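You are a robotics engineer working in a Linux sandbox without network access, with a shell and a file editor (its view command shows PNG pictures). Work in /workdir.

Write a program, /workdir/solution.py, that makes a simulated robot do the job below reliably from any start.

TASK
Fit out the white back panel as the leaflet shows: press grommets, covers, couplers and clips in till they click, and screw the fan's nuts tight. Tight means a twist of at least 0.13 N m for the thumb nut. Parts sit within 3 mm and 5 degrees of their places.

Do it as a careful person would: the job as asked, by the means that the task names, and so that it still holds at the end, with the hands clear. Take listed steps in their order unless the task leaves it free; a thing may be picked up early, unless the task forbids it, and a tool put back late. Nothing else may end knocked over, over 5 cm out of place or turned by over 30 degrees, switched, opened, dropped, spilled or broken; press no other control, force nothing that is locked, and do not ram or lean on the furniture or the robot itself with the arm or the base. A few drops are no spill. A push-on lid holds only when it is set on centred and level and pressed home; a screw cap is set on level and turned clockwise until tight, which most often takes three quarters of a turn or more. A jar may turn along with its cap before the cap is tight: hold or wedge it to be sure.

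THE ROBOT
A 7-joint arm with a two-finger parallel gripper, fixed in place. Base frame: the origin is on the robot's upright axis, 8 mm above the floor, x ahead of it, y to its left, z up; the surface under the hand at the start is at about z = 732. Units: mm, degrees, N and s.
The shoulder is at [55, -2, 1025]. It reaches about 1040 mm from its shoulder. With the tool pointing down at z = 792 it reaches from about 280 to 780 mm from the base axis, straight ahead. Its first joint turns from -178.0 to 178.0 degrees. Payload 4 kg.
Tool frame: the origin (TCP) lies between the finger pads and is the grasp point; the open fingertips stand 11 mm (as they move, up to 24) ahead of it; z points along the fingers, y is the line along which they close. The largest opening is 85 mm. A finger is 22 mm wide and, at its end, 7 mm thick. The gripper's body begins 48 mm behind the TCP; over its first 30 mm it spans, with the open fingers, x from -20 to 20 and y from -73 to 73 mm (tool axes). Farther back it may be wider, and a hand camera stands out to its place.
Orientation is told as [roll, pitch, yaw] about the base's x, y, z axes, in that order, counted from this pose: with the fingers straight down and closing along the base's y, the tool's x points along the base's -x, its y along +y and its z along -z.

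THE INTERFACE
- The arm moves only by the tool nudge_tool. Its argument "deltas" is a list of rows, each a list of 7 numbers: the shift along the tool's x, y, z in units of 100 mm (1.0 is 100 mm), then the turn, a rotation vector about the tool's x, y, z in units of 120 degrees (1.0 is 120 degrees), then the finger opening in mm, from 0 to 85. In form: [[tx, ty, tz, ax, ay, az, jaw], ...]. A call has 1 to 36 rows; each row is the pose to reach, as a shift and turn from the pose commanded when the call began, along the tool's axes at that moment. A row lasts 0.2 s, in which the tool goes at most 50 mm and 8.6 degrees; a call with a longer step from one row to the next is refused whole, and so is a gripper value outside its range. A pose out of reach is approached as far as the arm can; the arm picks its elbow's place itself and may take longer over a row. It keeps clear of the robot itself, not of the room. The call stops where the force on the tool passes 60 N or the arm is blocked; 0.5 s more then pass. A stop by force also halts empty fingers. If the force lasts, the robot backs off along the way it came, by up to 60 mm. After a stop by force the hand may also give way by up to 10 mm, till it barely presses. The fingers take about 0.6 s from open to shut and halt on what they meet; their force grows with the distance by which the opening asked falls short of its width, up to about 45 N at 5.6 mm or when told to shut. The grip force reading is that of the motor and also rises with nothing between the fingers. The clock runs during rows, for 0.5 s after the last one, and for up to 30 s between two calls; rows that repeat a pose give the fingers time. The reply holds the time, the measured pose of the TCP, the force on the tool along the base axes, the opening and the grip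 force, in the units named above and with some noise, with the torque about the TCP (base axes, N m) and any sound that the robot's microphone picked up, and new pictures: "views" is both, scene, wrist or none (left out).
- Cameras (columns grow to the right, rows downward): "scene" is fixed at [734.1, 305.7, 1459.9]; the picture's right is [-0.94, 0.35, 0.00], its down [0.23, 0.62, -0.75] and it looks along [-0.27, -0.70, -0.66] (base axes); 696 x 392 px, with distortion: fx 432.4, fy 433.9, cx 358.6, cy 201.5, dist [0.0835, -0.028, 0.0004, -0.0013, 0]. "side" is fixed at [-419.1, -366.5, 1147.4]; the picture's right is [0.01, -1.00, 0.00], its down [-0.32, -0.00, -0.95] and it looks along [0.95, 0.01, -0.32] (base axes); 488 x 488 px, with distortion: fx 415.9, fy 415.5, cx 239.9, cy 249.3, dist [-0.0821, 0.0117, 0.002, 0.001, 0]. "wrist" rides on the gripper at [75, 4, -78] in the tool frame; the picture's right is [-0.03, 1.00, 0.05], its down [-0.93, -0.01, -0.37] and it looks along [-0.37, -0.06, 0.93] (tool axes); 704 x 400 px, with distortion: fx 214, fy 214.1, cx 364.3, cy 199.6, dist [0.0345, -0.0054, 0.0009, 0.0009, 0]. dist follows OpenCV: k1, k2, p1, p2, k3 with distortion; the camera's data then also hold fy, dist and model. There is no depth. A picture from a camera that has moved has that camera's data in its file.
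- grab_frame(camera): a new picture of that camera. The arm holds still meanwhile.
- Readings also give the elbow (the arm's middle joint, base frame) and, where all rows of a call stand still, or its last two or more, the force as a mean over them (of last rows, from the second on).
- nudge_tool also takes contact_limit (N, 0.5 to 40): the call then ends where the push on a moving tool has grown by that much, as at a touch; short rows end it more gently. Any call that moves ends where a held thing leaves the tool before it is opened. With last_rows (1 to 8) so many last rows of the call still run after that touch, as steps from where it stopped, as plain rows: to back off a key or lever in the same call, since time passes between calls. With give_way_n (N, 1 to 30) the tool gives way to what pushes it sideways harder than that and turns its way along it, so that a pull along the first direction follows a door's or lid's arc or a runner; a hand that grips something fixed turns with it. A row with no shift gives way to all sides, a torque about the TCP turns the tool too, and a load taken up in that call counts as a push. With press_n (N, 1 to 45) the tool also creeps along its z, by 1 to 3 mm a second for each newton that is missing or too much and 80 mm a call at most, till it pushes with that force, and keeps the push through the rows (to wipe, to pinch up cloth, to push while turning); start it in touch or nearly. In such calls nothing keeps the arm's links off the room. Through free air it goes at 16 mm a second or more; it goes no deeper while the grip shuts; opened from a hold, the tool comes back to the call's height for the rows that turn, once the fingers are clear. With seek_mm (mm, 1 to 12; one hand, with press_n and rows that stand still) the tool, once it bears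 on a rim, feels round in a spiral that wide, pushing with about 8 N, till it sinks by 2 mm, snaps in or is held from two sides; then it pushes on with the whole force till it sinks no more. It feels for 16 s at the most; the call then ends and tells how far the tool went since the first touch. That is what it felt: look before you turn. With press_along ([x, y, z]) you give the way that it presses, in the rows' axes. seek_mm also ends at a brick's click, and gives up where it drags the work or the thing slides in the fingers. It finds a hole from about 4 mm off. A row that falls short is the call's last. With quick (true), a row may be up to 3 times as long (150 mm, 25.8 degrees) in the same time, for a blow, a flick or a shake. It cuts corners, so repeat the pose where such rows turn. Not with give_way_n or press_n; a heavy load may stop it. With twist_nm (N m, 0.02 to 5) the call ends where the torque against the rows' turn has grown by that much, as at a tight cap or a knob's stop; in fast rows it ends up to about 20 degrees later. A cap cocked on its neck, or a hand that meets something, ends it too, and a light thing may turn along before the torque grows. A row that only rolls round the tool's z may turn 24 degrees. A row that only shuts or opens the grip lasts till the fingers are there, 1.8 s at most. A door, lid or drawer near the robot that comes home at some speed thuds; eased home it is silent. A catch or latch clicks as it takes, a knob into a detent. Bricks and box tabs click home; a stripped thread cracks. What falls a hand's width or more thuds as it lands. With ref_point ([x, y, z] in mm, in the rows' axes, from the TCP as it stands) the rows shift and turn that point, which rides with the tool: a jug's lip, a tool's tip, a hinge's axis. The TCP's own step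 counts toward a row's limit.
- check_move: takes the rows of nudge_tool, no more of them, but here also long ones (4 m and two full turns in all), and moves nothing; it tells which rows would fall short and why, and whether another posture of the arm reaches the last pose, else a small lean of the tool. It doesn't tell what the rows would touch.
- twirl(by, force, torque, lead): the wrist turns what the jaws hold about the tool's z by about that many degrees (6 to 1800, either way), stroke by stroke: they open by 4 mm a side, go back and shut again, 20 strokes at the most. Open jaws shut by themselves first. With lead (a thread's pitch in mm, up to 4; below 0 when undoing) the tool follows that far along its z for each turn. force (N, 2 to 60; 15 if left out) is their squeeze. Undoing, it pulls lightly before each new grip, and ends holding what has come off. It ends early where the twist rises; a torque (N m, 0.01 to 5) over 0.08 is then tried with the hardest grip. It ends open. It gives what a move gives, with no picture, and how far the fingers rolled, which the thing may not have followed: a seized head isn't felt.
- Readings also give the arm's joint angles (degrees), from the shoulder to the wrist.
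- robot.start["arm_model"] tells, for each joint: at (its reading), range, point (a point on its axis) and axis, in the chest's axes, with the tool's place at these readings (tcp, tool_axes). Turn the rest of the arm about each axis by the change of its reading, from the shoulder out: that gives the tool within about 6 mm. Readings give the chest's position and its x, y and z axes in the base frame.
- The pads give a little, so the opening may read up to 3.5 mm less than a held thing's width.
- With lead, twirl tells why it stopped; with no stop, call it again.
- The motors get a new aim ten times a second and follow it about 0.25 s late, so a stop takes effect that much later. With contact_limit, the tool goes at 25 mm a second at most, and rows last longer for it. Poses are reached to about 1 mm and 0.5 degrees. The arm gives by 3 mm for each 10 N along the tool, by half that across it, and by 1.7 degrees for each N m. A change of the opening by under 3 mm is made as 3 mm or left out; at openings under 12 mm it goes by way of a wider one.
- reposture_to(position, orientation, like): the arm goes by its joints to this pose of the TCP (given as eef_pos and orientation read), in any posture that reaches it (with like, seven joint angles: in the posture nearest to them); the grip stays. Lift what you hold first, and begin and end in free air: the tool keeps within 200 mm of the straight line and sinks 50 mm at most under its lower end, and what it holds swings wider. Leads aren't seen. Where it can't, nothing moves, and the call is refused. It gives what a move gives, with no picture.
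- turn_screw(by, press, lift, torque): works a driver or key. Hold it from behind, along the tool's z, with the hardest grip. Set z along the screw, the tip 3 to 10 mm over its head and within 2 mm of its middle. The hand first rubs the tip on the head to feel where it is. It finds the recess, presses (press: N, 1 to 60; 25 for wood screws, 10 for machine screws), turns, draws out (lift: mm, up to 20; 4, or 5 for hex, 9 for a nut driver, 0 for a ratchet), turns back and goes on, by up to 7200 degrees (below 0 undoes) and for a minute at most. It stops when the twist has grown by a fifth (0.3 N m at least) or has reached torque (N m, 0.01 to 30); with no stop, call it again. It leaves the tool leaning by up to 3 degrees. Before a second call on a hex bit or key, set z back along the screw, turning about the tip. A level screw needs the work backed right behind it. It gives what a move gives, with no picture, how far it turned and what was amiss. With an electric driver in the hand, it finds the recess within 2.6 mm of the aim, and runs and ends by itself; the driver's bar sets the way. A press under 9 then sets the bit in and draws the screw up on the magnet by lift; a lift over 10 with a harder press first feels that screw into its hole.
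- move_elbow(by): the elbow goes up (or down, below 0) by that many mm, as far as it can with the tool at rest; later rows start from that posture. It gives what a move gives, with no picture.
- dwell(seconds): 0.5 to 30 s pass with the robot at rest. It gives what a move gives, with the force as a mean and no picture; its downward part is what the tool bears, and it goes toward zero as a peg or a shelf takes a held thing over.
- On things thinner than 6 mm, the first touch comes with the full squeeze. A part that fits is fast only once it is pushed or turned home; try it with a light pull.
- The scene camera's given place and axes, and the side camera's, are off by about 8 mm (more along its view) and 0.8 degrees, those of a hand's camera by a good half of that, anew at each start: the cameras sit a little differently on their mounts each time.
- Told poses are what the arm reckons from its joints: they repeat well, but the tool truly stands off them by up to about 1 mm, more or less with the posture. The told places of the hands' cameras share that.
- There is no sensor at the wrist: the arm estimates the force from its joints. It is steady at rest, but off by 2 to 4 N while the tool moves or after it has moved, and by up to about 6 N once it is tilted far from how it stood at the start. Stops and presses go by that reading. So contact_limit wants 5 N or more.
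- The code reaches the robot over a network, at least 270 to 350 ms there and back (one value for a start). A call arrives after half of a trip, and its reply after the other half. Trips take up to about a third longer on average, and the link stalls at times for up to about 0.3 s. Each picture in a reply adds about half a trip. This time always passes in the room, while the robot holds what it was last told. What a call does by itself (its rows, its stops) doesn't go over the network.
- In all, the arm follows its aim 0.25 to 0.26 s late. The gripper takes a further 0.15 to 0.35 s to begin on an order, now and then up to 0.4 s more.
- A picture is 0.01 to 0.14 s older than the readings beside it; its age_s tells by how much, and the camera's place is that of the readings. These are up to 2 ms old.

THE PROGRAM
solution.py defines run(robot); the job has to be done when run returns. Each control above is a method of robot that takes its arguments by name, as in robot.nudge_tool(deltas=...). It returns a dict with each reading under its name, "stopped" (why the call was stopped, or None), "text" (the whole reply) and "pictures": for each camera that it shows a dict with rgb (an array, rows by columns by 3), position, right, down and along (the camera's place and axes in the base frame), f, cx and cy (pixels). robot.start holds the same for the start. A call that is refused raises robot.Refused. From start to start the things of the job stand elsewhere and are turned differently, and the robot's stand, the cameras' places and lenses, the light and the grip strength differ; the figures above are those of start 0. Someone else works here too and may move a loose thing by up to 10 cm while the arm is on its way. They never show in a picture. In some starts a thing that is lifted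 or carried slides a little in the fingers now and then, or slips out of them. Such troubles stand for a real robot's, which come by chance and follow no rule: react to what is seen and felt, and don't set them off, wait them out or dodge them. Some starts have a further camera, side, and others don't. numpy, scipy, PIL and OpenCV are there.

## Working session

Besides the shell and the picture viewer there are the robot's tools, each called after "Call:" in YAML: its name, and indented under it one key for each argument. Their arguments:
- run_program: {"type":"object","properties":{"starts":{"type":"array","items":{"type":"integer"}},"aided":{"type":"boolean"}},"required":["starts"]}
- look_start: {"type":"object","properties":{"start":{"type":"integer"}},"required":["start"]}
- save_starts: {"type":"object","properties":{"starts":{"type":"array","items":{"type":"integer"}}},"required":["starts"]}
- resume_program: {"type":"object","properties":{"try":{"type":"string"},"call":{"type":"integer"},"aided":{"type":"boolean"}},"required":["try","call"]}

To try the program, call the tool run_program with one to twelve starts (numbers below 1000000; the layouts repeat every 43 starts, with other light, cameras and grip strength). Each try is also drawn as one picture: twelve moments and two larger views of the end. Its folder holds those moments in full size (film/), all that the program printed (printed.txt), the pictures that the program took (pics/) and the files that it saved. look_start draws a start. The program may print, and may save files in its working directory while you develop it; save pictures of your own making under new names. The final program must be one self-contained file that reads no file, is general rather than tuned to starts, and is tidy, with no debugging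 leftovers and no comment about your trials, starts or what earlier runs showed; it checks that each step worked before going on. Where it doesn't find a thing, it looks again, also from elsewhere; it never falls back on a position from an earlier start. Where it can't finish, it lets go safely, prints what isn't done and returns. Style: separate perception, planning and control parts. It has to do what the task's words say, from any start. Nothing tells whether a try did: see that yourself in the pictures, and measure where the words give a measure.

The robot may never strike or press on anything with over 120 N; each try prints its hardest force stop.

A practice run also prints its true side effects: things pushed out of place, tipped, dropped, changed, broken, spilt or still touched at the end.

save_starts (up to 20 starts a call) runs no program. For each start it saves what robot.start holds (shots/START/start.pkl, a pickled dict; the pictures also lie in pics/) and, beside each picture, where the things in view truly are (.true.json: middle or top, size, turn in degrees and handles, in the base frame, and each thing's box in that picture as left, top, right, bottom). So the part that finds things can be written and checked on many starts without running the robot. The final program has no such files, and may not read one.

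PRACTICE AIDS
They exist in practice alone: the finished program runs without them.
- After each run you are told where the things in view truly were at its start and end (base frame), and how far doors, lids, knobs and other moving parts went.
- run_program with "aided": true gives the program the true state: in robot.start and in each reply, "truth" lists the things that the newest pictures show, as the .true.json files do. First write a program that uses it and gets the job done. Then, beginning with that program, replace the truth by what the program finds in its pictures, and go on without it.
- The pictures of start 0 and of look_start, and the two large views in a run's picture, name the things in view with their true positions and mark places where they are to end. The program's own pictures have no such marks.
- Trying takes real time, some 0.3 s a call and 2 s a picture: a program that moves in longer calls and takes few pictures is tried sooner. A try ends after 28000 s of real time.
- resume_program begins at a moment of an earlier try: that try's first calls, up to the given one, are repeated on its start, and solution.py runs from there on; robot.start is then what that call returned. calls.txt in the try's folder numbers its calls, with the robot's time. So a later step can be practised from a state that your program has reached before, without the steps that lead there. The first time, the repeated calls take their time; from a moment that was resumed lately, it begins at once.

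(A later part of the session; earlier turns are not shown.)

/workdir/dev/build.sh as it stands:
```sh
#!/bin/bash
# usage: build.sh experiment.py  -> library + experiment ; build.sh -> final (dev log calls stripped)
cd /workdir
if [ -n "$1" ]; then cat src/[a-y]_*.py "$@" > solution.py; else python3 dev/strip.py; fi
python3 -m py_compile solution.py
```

```bash
cd /workdir; dev/build.sh; wc solution.py; sed -n 1,620p solution.py
```

```text
unused arg edges eye
undefined set()
1938 lines; longest 125
 1938 11696 93713 solution.py
from functools import cached_property, lru_cache
from itertools import product

import cv2
import numpy as np
from scipy.optimize import least_squares
from scipy.spatial.transform import Rotation

# ======================================================================================
# Geometry: poses are 4 x 4 matrices, lengths mm, angles degrees
# ======================================================================================

UP = np.array([0.0, 0.0, 1.0])
TOOL_DOWN = np.diag([-1.0, 1.0, -1.0])


def pose(position=(0, 0, 0), rotation=np.eye(3)):
    T = np.eye(4)
    T[:3, :3] = rotation
    T[:3, 3] = position
    return T


def turn(vector):
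    return Rotation.from_rotvec(np.asarray(vector, float), degrees=True).as_matrix()


def turn_of(rotation):
    return Rotation.from_matrix(rotation[:3, :3]).as_rotvec(degrees=True)


def flat(x, y, z, yaw=0.0):
    return pose((x, y, z), turn((0, 0, yaw)))


def twist(six):
    return pose(six[:3], turn(six[3:6]))


def inverse(T):
    return pose(-T[:3, :3].T @ T[:3, 3], T[:3, :3].T)


def apply(T, points):
    return np.asarray(points, float) @ T[:3, :3].T + T[:3, 3]


def raised(T, by):
    return pose((0, 0, by)) @ T


def yaw_of(T):
    return np.degrees(np.arctan2(T[1, 0], T[0, 0]))


def tilt_of(T):
    return np.degrees(np.arccos(np.clip(T[2, 2], -1, 1)))


def wrap(angle, period=360.0):
    return (angle + period / 2) % period - period / 2


def norm(vector):
    return float(np.linalg.norm(vector))


def reading_pose(reply):
    angles = Rotation.from_euler("xyz", reply["orientation"], degrees=True)
    return pose(reply["eef_pos"], angles.as_matrix() @ TOOL_DOWN)


# ======================================================================================
# Perception 1: pictures
# ======================================================================================


class View:
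    """A picture with its lens and the pose of its camera in the base frame."""

    def __init__(self, picture):
        self.rgb = np.asarray(picture["rgb"])[..., :3].astype(np.float32)
        self.height, self.width = self.rgb.shape[:2]
        axes = np.column_stack([picture["right"], picture["down"], picture["along"]])
        self.told = pose(picture["position"], Rotation.from_matrix(axes).as_matrix())
        self.pose = self.told.copy()
        self.focal = np.array([picture["f"], picture.get("fy", picture["f"])], float)
        self.centre = np.array([picture["cx"], picture["cy"]], float)
        self.dist = np.zeros(5)
        given = np.asarray(picture.get("dist", []), float)[:5]
        self.dist[:len(given)] = given
        k1, k2, _, _, k3 = self.dist
        r2 = np.linspace(0, 9, 400)
        folds = 1 + 3 * k1 * r2 + 5 * k2 * r2 ** 2 + 7 * k3 * r2 ** 3 < 0.35
        self.widest = r2[np.argmax(folds)] if folds.any() else r2[-1]
        self.screens = []

    @property
    def eye(self):
        return self.pose[:3, 3]

    @cached_property
    def tones(self):
        return np.log(cv2.GaussianBlur(self.rgb, (0, 0), 1.0) + 12)

    def pixels(self, local):
        """Pixels of points given in the camera's frame, and whether the lens covers them."""
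        depth = np.maximum(local[..., 2], 1.0)
        x, y = local[..., 0] / depth, local[..., 1] / depth
        r2 = x * x + y * y
        covered = (local[..., 2] > 1.0) & (r2 < self.widest)
        r2 = np.minimum(r2, self.widest)
        k1, k2, p1, p2, k3 = self.dist
        gain = 1 + r2 * (k1 + r2 * (k2 + r2 * k3))
        u = x * gain + 2 * p1 * x * y + p2 * (r2 + 2 * x * x)
        v = y * gain + p1 * (r2 + 2 * y * y) + 2 * p2 * x * y
        return np.stack([u, v], -1) * self.focal + self.centre, covered

    def project(self, points):
        return self.pixels(apply(inverse(self.pose), points))

    def rays(self, uv):
        """The directions, in the base frame, in which these pixels look."""
        lens = np.array([[self.focal[0], 0, self.centre[0]], [0, self.focal[1], self.centre[1]], [0, 0, 1]])
        xy = cv2.undistortPoints(np.asarray(uv, float).reshape(-1, 1, 2), lens, self.dist)[:, 0]
        return np.column_stack([xy, np.ones(len(xy))]) @ self.pose[:3, :3].T

    def shows(self, uv, margin=3):
        return ((uv[..., 0] > margin) & (uv[..., 0] < self.width - 1 - margin)
                & (uv[..., 1] > margin) & (uv[..., 1] < self.height - 1 - margin))

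    def sample(self, uv, image=None):
        uv = np.asarray(uv, np.float32)
        grid = uv if uv.ndim == 3 else uv[None]
        out = cv2.remap(self.rgb if image is None else image, grid[..., 0], grid[..., 1],
                        cv2.INTER_CUBIC, borderMode=cv2.BORDER_REPLICATE)
        return out if uv.ndim == 3 else out[0]

    def plan(self, frame, xs, ys):
        """The picture as it would lie on the plane z = 0 of a frame, and where it is valid."""
        gx, gy = np.meshgrid(xs, ys)
        uv, covered = self.project(apply(frame, np.dstack([gx, gy, np.zeros_like(gx)])))
        return self.sample(uv), covered & self.shows(uv, 1)


# ======================================================================================
# Perception 2: shapes, made of upright cylinders and boxes with marks on their faces
# ======================================================================================

SPACING = 1.2


def segment(start, end, spacing=SPACING):
    """Samples of a straight edge, as rows of point and direction."""
    start, end = np.asarray(start, float), np.asarray(end, float)
    length = norm(end - start)
    inset = min(0.9, 0.4 * length) / length
    along = np.linspace(inset, 1 - inset, max(2, int(length / spacing)))[:, None]
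    return np.hstack([start + along * (end - start), np.tile((end - start) / length, (len(along), 1))])


def ring(diameter, z, at=(0, 0), spacing=SPACING):
    a = np.linspace(0, 2 * np.pi, max(16, int(np.pi * diameter / spacing)), endpoint=False)
    r = diameter / 2
    return np.column_stack([at[0] + r * np.cos(a), at[1] + r * np.sin(a), np.full(len(a), z),
                            -np.sin(a), np.cos(a), np.zeros(len(a))])


def corners(width, depth, z, at=(0, 0)):
    return np.array([[at[0] + i * width / 2, at[1] + j * depth / 2, z]
                     for i, j in ((-1, -1), (1, -1), (1, 1), (-1, 1))])


def oblong(width, depth, z, at=(0, 0), spacing=SPACING):
    c = corners(width, depth, z, at)
    return np.vstack([segment(c[i], c[(i + 1) % 4], spacing) for i in range(4)])


def slab_span(origins, steps, low, high):
    steps = np.where(np.abs(steps) < 1e-9, 1e-9, steps)
    a, b = (low - origins) / steps, (high - origins) / steps
    return np.minimum(a, b), np.maximum(a, b)


def outside(excess):
    """Signed distance from how far points lie beyond a solid along each of its measures."""
    return np.linalg.norm(np.maximum(excess, 0), axis=1) + np.minimum(excess.max(1), 0)


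class Box:
    def __init__(self, width, depth, low, high, at=(0, 0), spacing=SPACING):
        self.low = np.array([at[0] - width / 2, at[1] - depth / 2, low], float)
        self.high = np.array([at[0] + width / 2, at[1] + depth / 2, high], float)
        bottom, top = corners(width, depth, low, at), corners(width, depth, high, at)
        self.hull = np.vstack([bottom, top])
        self.rims = np.vstack([oblong(width, depth, low, at, spacing), oblong(width, depth, high, at, spacing)]
                              + [segment(a, b, spacing) for a, b in zip(bottom, top)])

    def edges(self, eye):
        return self.rims

    def span(self, origins, steps, halo):
        enter, leave = slab_span(origins, steps, self.low - halo, self.high + halo)
        return enter.max(1), leave.min(1)

    def distance(self, points):
        return outside(np.maximum(self.low - points, points - self.high))


class Cylinder:
    def __init__(self, diameter, low, high, at=(0, 0), spacing=SPACING):
        self.radius, self.low, self.high, self.at = diameter / 2, low, high, np.array(at, float)
        self.rims = np.vstack([ring(diameter, z, at, spacing) for z in (low, high)])
        self.hull = np.vstack([ring(diameter, z, at, 5)[:, :3] for z in (low, high)])

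    def edges(self, eye):
        toward = eye[:2] - self.at
        if norm(toward) <= self.radius:
            return self.rims
        middle, half = np.arctan2(toward[1], toward[0]), np.arccos(self.radius / norm(toward))
        feet = [self.at + self.radius * np.array([np.cos(a), np.sin(a)]) for a in (middle - half, middle + half)]
        return np.vstack([self.rims] + [segment((*foot, self.low), (*foot, self.high)) for foot in feet])

    def span(self, origins, steps, halo):
        enter, leave = slab_span(origins[:, 2], steps[:, 2], self.low - halo, self.high + halo)
        o, d = origins[:, :2] - self.at, steps[:, :2]
        a, b = (d * d).sum(1) + 1e-9, (o * d).sum(1)
        root = np.sqrt(np.maximum(b * b - a * ((o * o).sum(1) - (self.radius + halo) ** 2), 0))
        return np.maximum(enter, (-b - root) / a), np.minimum(leave, (-b + root) / a)

    def distance(self, points):
        radial = np.hypot(*(points[:, :2] - self.at).T) - self.radius
        return outside(np.column_stack([radial, np.maximum(self.low - points[:, 2], points[:, 2] - self.high)]))


def extruded(profile, width):
    """Edges of an outline in y and z that is drawn out along x."""
    ends = [[(x, y, z) for y, z in profile] for x in (-width / 2, width / 2)]
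    return np.vstack([segment(end[i - 1], end[i]) for end in ends for i in range(len(end))]
                     + [segment(a, b) for a, b in zip(*ends)])


class Shape:
    """fillers are solids that hide things but whose edges are given among the marks.
    halo: how far beyond its faces the shape is taken to hide other things."""

    def __init__(self, solids, marks=(), fillers=(), halo=0.6):
        self.edged, self.solids, self.halo = solids, [*solids, *fillers], halo
        self.marks = np.vstack(list(marks) + [np.zeros((0, 6))])
        self.hull = np.vstack([solid.hull for solid in self.solids])
        self.skin = np.vstack([self.hull] + [solid.rims[::2, :3] for solid in self.solids])
        self.middle = (self.hull.min(0) + self.hull.max(0)) / 2
        self.radius = np.linalg.norm(self.hull - self.middle, axis=1).max()

    def distance(self, T, points):
        local = apply(inverse(T), points)
        return np.min([solid.distance(local) for solid in self.solids], axis=0)

    def entry(self, T, starts, ends, halo):
        """How far along each stretch it first meets this shape, standing at T; inf if not at all."""
        back = inverse(T)
        origins = apply(back, starts)
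        steps = apply(back, ends) - origins
        spans = [solid.span(origins, steps, halo) for solid in self.solids]
        return np.min([np.where(np.maximum(a, 0) < np.minimum(b, 1), a, np.inf) for a, b in spans], axis=0)

    def edges(self, T, eye):
        """The edges that face the eye, as points and directions in the shape's frame."""
        local = apply(inverse(T), eye)
        samples = np.vstack([self.marks] + [solid.edges(local) for solid in self.edged])
        samples = samples[np.isinf(self.entry(T, apply(T, samples[:, :3]), eye, -0.05))]
        return samples[:, :3], samples[:, 3:]


def hidden(points, eye, screens, halo=0.0):
    """Which points the screens (shape, pose) hide from the eye."""
    mask = np.zeros(len(points), bool)
    rays = (points - eye) / np.linalg.norm(points - eye, axis=1, keepdims=True)
    for shape, T in screens:
        offset = apply(T, shape.middle) - eye
        near = offset @ offset - (rays @ offset) ** 2 < (shape.radius + halo + 2) ** 2
        if near.any():
            mask[near] |= np.isfinite(shape.entry(T, points[near], eye, shape.halo + halo))
    return mask


def clearance(shape, T, obstacles, enough=15.0):
    """The least distance from a shape at T to the obstacles (shape, pose), counted up to enough."""
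    least = enough
    skin, middle = apply(T, shape.skin), apply(T, shape.middle)[None]
    for other, place in obstacles:
        if least > -1 and other.distance(place, middle)[0] < shape.radius + least:
            least = min(least, other.distance(place, skin).min(), shape.distance(T, apply(place, other.hull)).min())
    return float(least)

# ======================================================================================
# The things of the job. A part's origin is the middle of the face on which it seats;
# the panel's is the middle of its top, with y away from the robot.
# ======================================================================================

PANEL_SIZE = (300.0, 150.0)
PANEL_HOLES = {
    "large grommet": ((-100, 28), (40.9,)), "small grommet": ((-20, 28), (30.9,)),
    "fan": ((85, 25), (33.0,)), "aerial coupler": ((-115, -43), (16.9,)),
    "network coupler": ((-65, -43), (17.0, 21.0)), "video coupler": ((-12, -43), (27.0, 13.0)),
    "clip 1": ((35, -47), (7.0, 11.0)), "clip 2": ((80, -47), (7.0, 11.0)), "clip 3": ((125, -47), (7.0, 11.0)),
}
STUD_PLACES = ((65, 5), (105, 45))
STUD_TOP = 34.0
STUDS = Shape([Cylinder(4, 0, STUD_TOP, at) for at in STUD_PLACES])
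TRAY_LEVEL = -12.0
BENCH_LEVEL = -28.0
TRAY_PLACES = ((285, -10), (-285, -10))
TRAY_SIZE = (170.0, 220.0)
TRAY = Shape([Box(*TRAY_SIZE, BENCH_LEVEL - TRAY_LEVEL, 0, spacing=4)], halo=-1)
CRADLE = Shape([Box(*PANEL_SIZE, -5, 0, spacing=4), Box(330, 180, BENCH_LEVEL, -5, spacing=4)], halo=-1)
BENCH = Shape([Box(3000, 3000, BENCH_LEVEL - 100, BENCH_LEVEL, spacing=1000)], halo=-1)
BENCH_AREA = ((-430, 490), (-265, 230))
ANYWHERE = Shape([Box(3000, 3000, BENCH_LEVEL, 14, spacing=1000)])
LEAFLET_SLOPE = 63.0
NEAREST_LEAFLET = 102.0
SQUARE = [(i, j) for i in (-20, 20) for j in (-20, 20)]
MESH = [(i * 8.5, j * 8.5) for i in (-1.5, -0.5, 0.5, 1.5) for j in (-1.5, -0.5, 0.5, 1.5)]
CLIP_PROFILE = [(side * y, z) for side in (1, -1)
                for y, z in [(10.8, 0), (10.8, 16), (3.2, 16), (3.2, 12.2), (5.6, 12.2), (5.6, 4.2)][::side]]


class Kind:
    """size: the head across x and y; sides: the heights between which the fingers can hold it;
    period: the turn after which it looks the same (0 if round); bore: the opening in its middle."""

    def __init__(self, name, size, sides, period, shape, bore=0):
        self.name, self.size, self.sides, self.period, self.shape, self.bore = name, size, sides, period, shape, bore
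        self.top = max(shape.hull[:, 2].max(), shape.marks[:, 2].max(initial=0))
        self.peg = -shape.hull[:, 2].min()
        self.zone = Shape([Cylinder(220, -100, self.peg + self.top - 2, spacing=1000)])
        self.symmetries = [flat(0, 0, 0, yaw) for yaw in np.arange(0, 360, period or 15)]


KINDS = {kind.name: kind for kind in (
    Kind("large grommet", (48, 48), (0, 8), 0,
         Shape([Cylinder(48, 0, 8), Cylinder(40, -11, 0)], [ring(32.6, 8), ring(32.6, -11)]), 32.6),
    Kind("small grommet", (38, 38), (0, 8), 0,
         Shape([Cylinder(38, 0, 8), Cylinder(30, -11, 0)], [ring(22.6, 8), ring(22.6, -11)]), 22.6),
    Kind("large cover", (44, 44), (0, 8), 0,
         Shape([Cylinder(44, 0, 8), Cylinder(32, -7, 0)], [ring(40, 10), ring(22, 10)], [Cylinder(40, 8, 10)])),
    Kind("small cover", (34, 34), (0, 8), 0,
         Shape([Cylinder(34, 0, 8), Cylinder(22, -7, 0)], [ring(30, 10), ring(16.4, 10)], [Cylinder(30, 8, 10)])),
    Kind("aerial coupler", (22, 22), (0, 8), 0,
         Shape([Cylinder(21.8, 0, 8), Cylinder(10.3, 8, 16), Cylinder(15.7, -11, 0)], [ring(8, 16)])),
    Kind("network coupler", (21, 25), (0, 11), 180,
         Shape([Box(21, 25, 0, 11), Box(16, 20, -11, 0)], [oblong(11.5, 10.5, 11)])),
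    Kind("video coupler", (31, 17), (0, 11), 180,
         Shape([Box(31, 17, 0, 11), Box(26, 12, -11, 0)], [oblong(15.5, 5.5, 11)])),
    Kind("clip", (14, 22), (0, 16), 180,
         Shape([Box(6, 10, -10, 0)], [extruded(CLIP_PROFILE, 13.5)],
               [Box(13.5, 21.6, 0, 4.2)] + [Box(13.5, 5.2, 3, 16, (0, y)) for y in (-8.2, 8.2)]
               + [Box(13.5, 7.6, 12.2, 16, (0, y)) for y in (-7, 7)])),
    Kind("fan", (50, 50), (0, 15), 90,
         Shape([Box(50, 50, 0, 15)], [ring(43, 15), ring(14, 15)] + [ring(5, z, at) for at in SQUARE for z in (0, 15)])),
    Kind("guard", (50, 50), (0, 9), 90,
         Shape([Box(50, 50, 0, 9)], [oblong(6.5, 6.5, z, at, 3) for at in MESH for z in (0, 9)]
               + [ring(5, z, at) for at in SQUARE for z in (0, 9)])),
    Kind("nut", (18, 18), (4, 13), 0,
         Shape([Cylinder(17.7, 4, 13), Cylinder(10, 0, 4)], [ring(4.1, 13), ring(4.1, 0)])),
)}

# The leaflet's steps in their order: part, kind, its place on the panel, and the part that it sits on.
STEPS = (
    ("large grommet", "large grommet", (-100, 28, 0), None),
    ("small grommet", "small grommet", (-20, 28, 0), None),
    ("large cover", "large cover", (-100, 28, 8), "large grommet"),
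    ("small cover", "small cover", (-20, 28, 8), "small grommet"),
    ("aerial coupler", "aerial coupler", (-115, -43, 0), None),
    ("network coupler", "network coupler", (-65, -43, 0), None),
    ("video coupler", "video coupler", (-12, -43, 0), None),
    ("clip 1", "clip", (35, -47, 0), None),
    ("clip 2", "clip", (80, -47, 0), None),
    ("clip 3", "clip", (125, -47, 0), None),
    ("fan", "fan", (85, 25, 0), None),
    ("guard", "guard", (85, 25, 15), "fan"),
    ("nut 1", "nut", (65, 5, 24), "guard"),
    ("nut 2", "nut", (105, 45, 24), "guard"),
)

# ======================================================================================
# Perception 3: fitting shapes to pictures
# ======================================================================================


def image_normals(view, points, directions):
    """Pixels of edge samples, their unit normals in the picture and whether they are in view."""
    uv, covered = view.project(points)
    along = view.project(points + 0.2 * directions)[0] - uv
    normals = np.column_stack([along[:, 1], -along[:, 0]])
    normals /= np.linalg.norm(normals, axis=1, keepdims=True) + 1e-9
    return uv, normals, covered & view.shows(uv)


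def find_edges(view, uv, normals, reach, signed=False):
    """Offset along each normal to the likeliest edge, and that edge's contrast.
    With signed, only edges that get darker along the normal count."""
    step = 0.25
    s = np.arange(-reach - 1.0, reach + 1.0 + step / 2, step)
    line = uv[:, None] + s[None, :, None] * normals[:, None]
    across = 0.8 * np.column_stack([-normals[:, 1], normals[:, 0]])[:, None]
    profile = (view.sample(line) + view.sample(line + across) + view.sample(line - across)) / 3
    change = profile[:, 6:] - profile[:, :-6]
    contrast = np.maximum(-change.mean(2), 0) if signed else np.sqrt((change ** 2).mean(2))
    before, here, after = contrast[:, :-2], contrast[:, 1:-1], contrast[:, 2:]
    s = s[4:-4]
    merit = np.where((here >= before) & (here > after), here * np.exp(-(s / reach) ** 2), 0)
    rows, best = np.arange(len(uv)), merit.argmax(1)
    a, b, c = before[rows, best], here[rows, best], after[rows, best]
    offset = s[best] + step * np.clip(0.5 * (a - c) / np.minimum(a - 2 * b + c, -1e-6), -1, 1)
    return offset, np.where(merit[rows, best] > 0, b, 0)


class Match:
    """Edge samples of a model, tied to the edges found for them in one view."""

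    def __init__(self, view, T, points, directions, reach, signed=False):
        uv, normals, seen = image_normals(view, apply(T, points), directions @ T[:3, :3].T)
        self.view, self.points, self.normals = view, points[seen], normals[seen]
        self.offset = self.contrast = np.zeros(0)
        if seen.any():
            self.offset, self.contrast = find_edges(view, uv[seen], self.normals, reach, signed)
        self.found = uv[seen] + self.offset[:, None] * self.normals
        least = 25.0 if signed else 3.0
        self.weight = np.clip((self.contrast - least) / (least + 9.0), 0, 1)

    def errors(self, in_camera):
        uv = self.view.pixels(apply(in_camera, self.points))[0]
        return ((uv - self.found) * self.normals).sum(1)


def solve_pose(matches, T, give, scale, anchor):
    """The pose that suits the matches best. give: how far it may depart from the anchor
    along and about the anchor's axes (0 holds it)."""
    give = np.asarray(give, float)
    free = give > 0
    change = inverse(anchor) @ T
    state = np.r_[change[:3, 3], turn_of(change)] * free
    cameras = [inverse(match.view.pose) @ anchor for match in matches]
    weight = np.concatenate([match.weight for match in matches])

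    def errors(x):
        moved = twist(x)
        return np.concatenate([match.errors(camera @ moved) for match, camera in zip(matches, cameras)])

    for _ in range(3):
        e = errors(state)
        slope = np.column_stack([(errors(state + 0.01 * axis) - e) / 0.01 for axis in np.eye(6)[free]])
        w = weight / (1 + (e / scale) ** 2)
        stiffness = 1 / give[free] ** 2
        state[free] -= np.linalg.solve((slope.T * w) @ slope + np.diag(stiffness),
                                       (slope.T * w) @ e + stiffness * state[free])
    return anchor @ twist(state)


def visible_edges(view, shape, T, screens):
    """The shape's edges that none of the screens (shape, pose) hides."""
    points, directions = shape.edges(T, view.eye)
    keep = ~hidden(apply(T, points), view.eye, [*screens, *view.screens])
    return points[keep], directions[keep]


def edges_in_view(view, shape, T, screens):
    uv, covered = view.project(apply(T, visible_edges(view, shape, T, screens)[0]))
    return int(np.sum(covered & view.shows(uv)))


def fit_shape(views, shape, T, give, screens, reaches=(3, 2, 1.5, 1.2)):
    """Refine a shape's pose. Returns it and the share of its outline that the pictures bear out."""
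    anchor = T
    for reach in (*reaches, None):
        matches = [Match(view, T, *visible_edges(view, shape, T, screens), reach or 1.5) for view in views]
        if sum(len(match.points) for match in matches) < 20:
            return T, 0.0
        if reach:
            T = solve_pose(matches, T, give, reach / 3, anchor)
    agree = np.concatenate([(np.abs(match.offset) < 0.8) * np.clip(match.contrast / 4 - 0.75, 0, 1)
                            for match in matches])
    return T, float(agree.mean())


def grain_field(rgb, valid, blur):
    """Edge direction (as doubled angle) times a saturating strength, for each pixel."""
    smooth = cv2.GaussianBlur(np.sqrt(np.maximum(rgb, 0) + 8), (0, 0), 0.7)
    gx, gy = (cv2.Sobel(smooth, cv2.CV_32F, i, j, ksize=3) / 8 for i, j in ((1, 0), (0, 1)))
    xx, yy, xy = (gx * gx).mean(2), (gy * gy).mean(2), (gx * gy).mean(2)
    field = np.dstack([xx - yy, 2 * xy]) / (xx + yy + 0.12 ** 2)[..., None]
    field[cv2.erode(valid.astype(np.uint8), np.ones((3, 3), np.uint8)) == 0] = 0
    return cv2.GaussianBlur(field, (0, 0), blur)


def peaks(score, count, apart):
    score, found = score.copy(), []
    for _ in range(count):
        row, column = np.unravel_index(score.argmax(), score.shape)
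        found.append((row, column, float(score[row, column])))
        score[max(row - apart, 0):row + apart + 1, max(column - apart, 0):column + apart + 1] = -9
    return found


def propose(view, kind, frame, half, taken, count):
    """Likely poses of an upright part that seats on the frame's plane, within half (x, y) of its origin
    and off the places that others (shape, pose) have taken."""
    cell = 0.75
    rim = int(np.hypot(*kind.size) / 2 / cell) + 2
    xs, ys = (np.arange(-int(h / cell) - rim, int(h / cell) + rim + 1) * cell for h in half)
    samples = np.vstack([kind.shape.marks] + [solid.rims for solid in kind.shape.edged])
    samples = samples[np.abs(samples[:, 5]) < 0.5]
    levels, counts = np.unique(samples[samples[:, 2] > 7.5, 2], return_counts=True)
    yaws = np.arange(0, kind.period, 5.0) if kind.period else [0.0]
    scores = 0
    for level in levels[counts > 0.15 * counts.sum()]:
        field = grain_field(*view.plan(frame @ flat(0, 0, level), xs, ys), blur=0.8)
        face = samples[samples[:, 2] == level]
        maps = []
        for yaw in yaws:
            spot = np.round(face[:, :3] @ turn((0, 0, yaw)).T / cell).astype(int) + rim
            angle = 2 * (np.arctan2(face[:, 4], face[:, 3]) + np.radians(yaw + 90))
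            stencil = np.zeros((2 * rim + 1, 2 * rim + 1, 2), np.float32)
            np.add.at(stencil, (spot[:, 1], spot[:, 0]), np.column_stack([np.cos(angle), np.sin(angle)]))
            maps.append(cv2.matchTemplate(field, stencil, cv2.TM_CCORR))
        scores = scores + np.array(maps)
    x, y = np.meshgrid(xs[rim:-rim], ys[rim:-rim])
    places = apply(frame, np.column_stack([x.ravel(), y.ravel(), np.full(x.size, 6.0)]))
    for shape, T in taken:
        scores[:, shape.distance(T, places).reshape(x.shape) < min(kind.size) / 2] = -9
    return [frame @ flat(x[row, column], y[row, column], 0, yaws[scores[:, row, column].argmax()])
            for row, column, _ in peaks(scores.max(0), count, int(4 / cell))]


# ======================================================================================
# Perception 4: the panel, and the hand camera's true seat
# ======================================================================================

SEARCH_HEIGHT = 768.0
PANEL_GIVE = (30, 30, 30, 5, 5, 10)


def panel_edges():
    """Edge samples of the panel's top; each has the white on its left."""
    outline = oblong(*PANEL_SIZE, 0, spacing=4.0)
    holes = np.vstack([ring(size[0], 0, at, 1.5) if len(size) == 1 else oblong(*size, 0, at)
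                       for at, size in PANEL_HOLES.values()])
    samples = np.vstack([outline, holes * [1, 1, 1, -1, -1, -1]])
    return samples[:, :3], samples[:, 3:]


def match_panel(view, T, reach, screens=()):
    points, directions = panel_edges()
    keep = ~hidden(apply(T, points), view.eye, [(STUDS, T), *screens, *view.screens], 1.0)
    return Match(view, T, points[keep], -directions[keep], reach, signed=True)


def fit_panel(view, T, reaches, give=PANEL_GIVE, screens=()):
    """Refine the panel's pose. Returns it and the share of its edges that the picture bears out."""
    anchor = T
    for reach in reaches:
        match = match_panel(view, T, reach, screens)
        if match.weight.sum() < 40:
            return T, 0.0
        T = solve_pose([match], T, give, reach / 4, anchor)
    match = match_panel(view, T, 2, screens)
    return T, float(np.mean((np.abs(match.offset) < 1.0) & (match.weight > 0))) if len(match.points) else 0.0


def panel_stencil(yaw, cell):
    half = int(195 / cell)
    grid = np.arange(-3 * half - 1, 3 * half + 2) * cell / 3
    x, y, _ = np.moveaxis(np.dstack([*np.meshgrid(grid, grid), np.zeros((len(grid),) * 2)]) @ turn((0, 0, yaw)), 2, 0)
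    beyond = np.maximum(np.abs(x) - PANEL_SIZE[0] / 2, np.abs(y) - PANEL_SIZE[1] / 2)
    stencil = np.where(beyond < 0, np.where(beyond > -12, 1.0, 0.25), np.where(beyond < 12, -1.0, 0.0))
    for at, size in PANEL_HOLES.values():
        stencil[np.hypot(x - at[0], y - at[1]) < np.mean(size) / 2] = -2.5
    stencil -= (beyond < 12) * stencil.sum() / (beyond < 12).sum()
    return cv2.resize(stencil.astype(np.float32), (2 * half + 1,) * 2, interpolation=cv2.INTER_AREA)


def search_panel(view, middle, half, height):
    """The likeliest panel within half of middle (x, y) at about that height, and its share."""
    cell = 5.0
    grid = np.arange(-half - 200, half + 200, cell)
    rgb, valid = view.plan(flat(*middle, height), grid, grid)
    if valid.sum() < 500:
        return None, 0.0
    light = np.log(np.maximum(rgb.min(2), 0) + 20)
    light[~valid] = np.median(light[valid])
    yaws = np.arange(0, 360, 4.0)
    scores = np.array([cv2.matchTemplate(light, panel_stencil(yaw, cell), cv2.TM_CCORR) for yaw in yaws])
    rim = (len(grid) - scores.shape[1]) // 2
    fits = []
    for row, column, _ in peaks(scores.max(0), 3, 10):
        for flip in (0, 180):
            guess = flat(middle[0] + grid[column + rim], middle[1] + grid[row + rim], height,
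                         yaws[scores[:, row, column].argmax()] + flip)
            px = np.mean(view.focal) / norm(guess[:3, 3] - view.eye)
            reaches = [max(2.0, mm * px) for mm in (12, 9, 6, 4, 2, 1)]
            T, share = fit_panel(view, guess, reaches, (30, 30, 15, 1, 1, 10))
            fits.append((share * holes_dark(view, T), T))
    share, T = max(fits, key=lambda fit: fit[0])
    return T, share


def holes_dark(view, T):
    """The share of the panel's large holes that look darker than the top beside them."""
    middles = np.array([(*at, 0) for at, size in PANEL_HOLES.values() if min(size) > 12])
    uv, covered = view.project(apply(T, middles))
    beside = view.project(apply(T, middles * [1, 0, 0] + [0, -15, 0]))[0]
    dark = view.sample(uv).mean(1) < 0.75 * view.sample(beside).mean(1)
    return float(np.mean(dark & covered & view.shows(uv)))


def calibrate(views, sightings):
    """From the panel as sighted in views from several poses: the camera's true seat relative
    to its told one, the panel's pose, and the mean misfit in mm."""
    seen = [inverse(view.pose) @ T for view, T in zip(views, sightings)]
```

```bash
cd /workdir; cat dev/xdev.py dev/xfull.py dev/x9.py dev/ev.sh
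```

```text
import pickle, copy, time
np.set_printoptions(suppress=True,precision=2,linewidth=250)
LOG=[]; KEPT=[]
def log(*a):
    LOG.append('[%d] '%len(Rec.calls)+' '.join(('%.2f'%x if isinstance(x,float) else str(x)) for x in a))
def local(F,T):
    D=inverse(F.scene.panel)@T
    return [round(float(x),1) for x in (*D[:3,3],yaw_of(D),tilt_of(D))]
def keep(tag,F,views,**more):
    last=[c[2] for c in Rec.calls if c[0]=='grab_frame'][-len(views):] if views else []
    KEPT.append(dict(tag=tag,call=len(Rec.calls),panel=F.scene.panel,leaflet=F.scene.leaflet[1],camera=F.plan.camera,seat=F.arm.seat,
        parts=[(p.name,p.pose,p.slot,p.lead,p.done) for p in F.scene.parts],
        refs=[(v.source,v.pose,v.screens[0][1],v.gap) for v in F.references],views=[(v.source,v.pose,v.screens[0][1],v.gap) for v in views],truth=[r.get('truth') for r in last],**more))
_look=Arm.look
def _look2(s):
    v=_look(s); v.source=Rec.calls[-1][2]['pictures']['wrist']; v.gap=s.gap; return v
Arm.look=_look2
class Rec:
    calls=[]
    def __init__(s,robot): s.robot=robot; s.start=robot.start; s.Refused=robot.Refused
    def __getattr__(s,name):
        def call(**k):
            try: r=getattr(s.robot,name)(**k)
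            except s.Refused as e:
                Rec.calls.append((name,k,str(e))); log('REFUSED',name,str(e)); raise
            Rec.calls.append((name,k,dict(r)))
            if r.get('heard') and r['heard']!='snap': log('HEARD',r['heard'])
            if r.get('stopped') and 'left the tool' in r['stopped']: log('LEFT',r['stopped'][:50])
            return r
        return call
def recorded(robot,job):
    import traceback
    try: job(Rec(robot))
    except Exception: log('CRASH',traceback.format_exc()); print(traceback.format_exc()[-600:])
    finally:
        open('log.txt','w').write('\n'.join(LOG)+'\n')
        blob=pickle.dumps((dict(robot.start),Rec.calls,KEPT))
        for i in range(0,len(blob),38000000): open('rec%d.bin'%(i//38000000),'wb').write(blob[i:i+38000000])
_run=run
def run(robot): recorded(robot,_run)
import random
class Sabo:
    def __init__(s,robot):
        s.robot=robot; s.start=robot.start; s.Refused=robot.Refused; s.F=None; s.rng=random.Random(int(abs(sum(robot.start['pictures']['scene']['position']))*1000)); s.left=[]
    def __getattr__(s,name): return getattr(s.robot,name)
    def nudge_tool(s,deltas,**k):
        F=s.F
        if F and F.hold is not None and F.cur in s.left and len(deltas)>8 and 'contact_limit' not in k and 'press_n' not in k:
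            s.left.remove(F.cur)
            n=s.rng.randint(2,len(deltas))
            r=s.robot.nudge_tool(deltas=deltas[:n],**k)
            s.robot.nudge_tool(deltas=[[0]*6+[min(85,r['finger_gap']+7)]]*2,views='none')
            r=dict(s.robot.nudge_tool(deltas=[[0]*6+[0]]*3,views='none')); r['stopped']='SABO the held thing left the tool'
            log('SABO',F.cur,local(F,reading_pose(r)@F.hold.in_tool))
            return r
        return s.robot.nudge_tool(deltas=deltas,**k)
def sabo_test(robot):
    S=Sabo(robot); F=Fitter(Arm(S)); S.F=F; F.cur=None
    S.left=S.rng.sample([n for n,*_ in STEPS],5)
    fit=F.fit
    def fit2(part):
        F.cur=part.name; fit(part)
    F.fit=fit2
    try: F.work()
    except Setback as e: print('Stopping',e)
    F.leave()
    print('NOT DONE',[p.name for p in F.scene.parts if not p.done])
_print=print
def print(*a):
    if not any('SABO' in str(x) for x in a): _print(*[str(x)[:100] for x in a])
def run(robot): recorded(robot,sabo_test)
#!/bin/bash
# events of a run
for d in /workdir/runs/$1_start*; do echo "== ${d##*_}"; grep -E "survey.*'|hunt.* 0\.[2-9]|SETBACK|review|LEFT|HEARD|REFUSED|CRASH|stage|press 45|SABO" $d/log.txt | sed 's/np.float64//g; s/stopped in row//' | cut -c1-${2:-150}; done
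```

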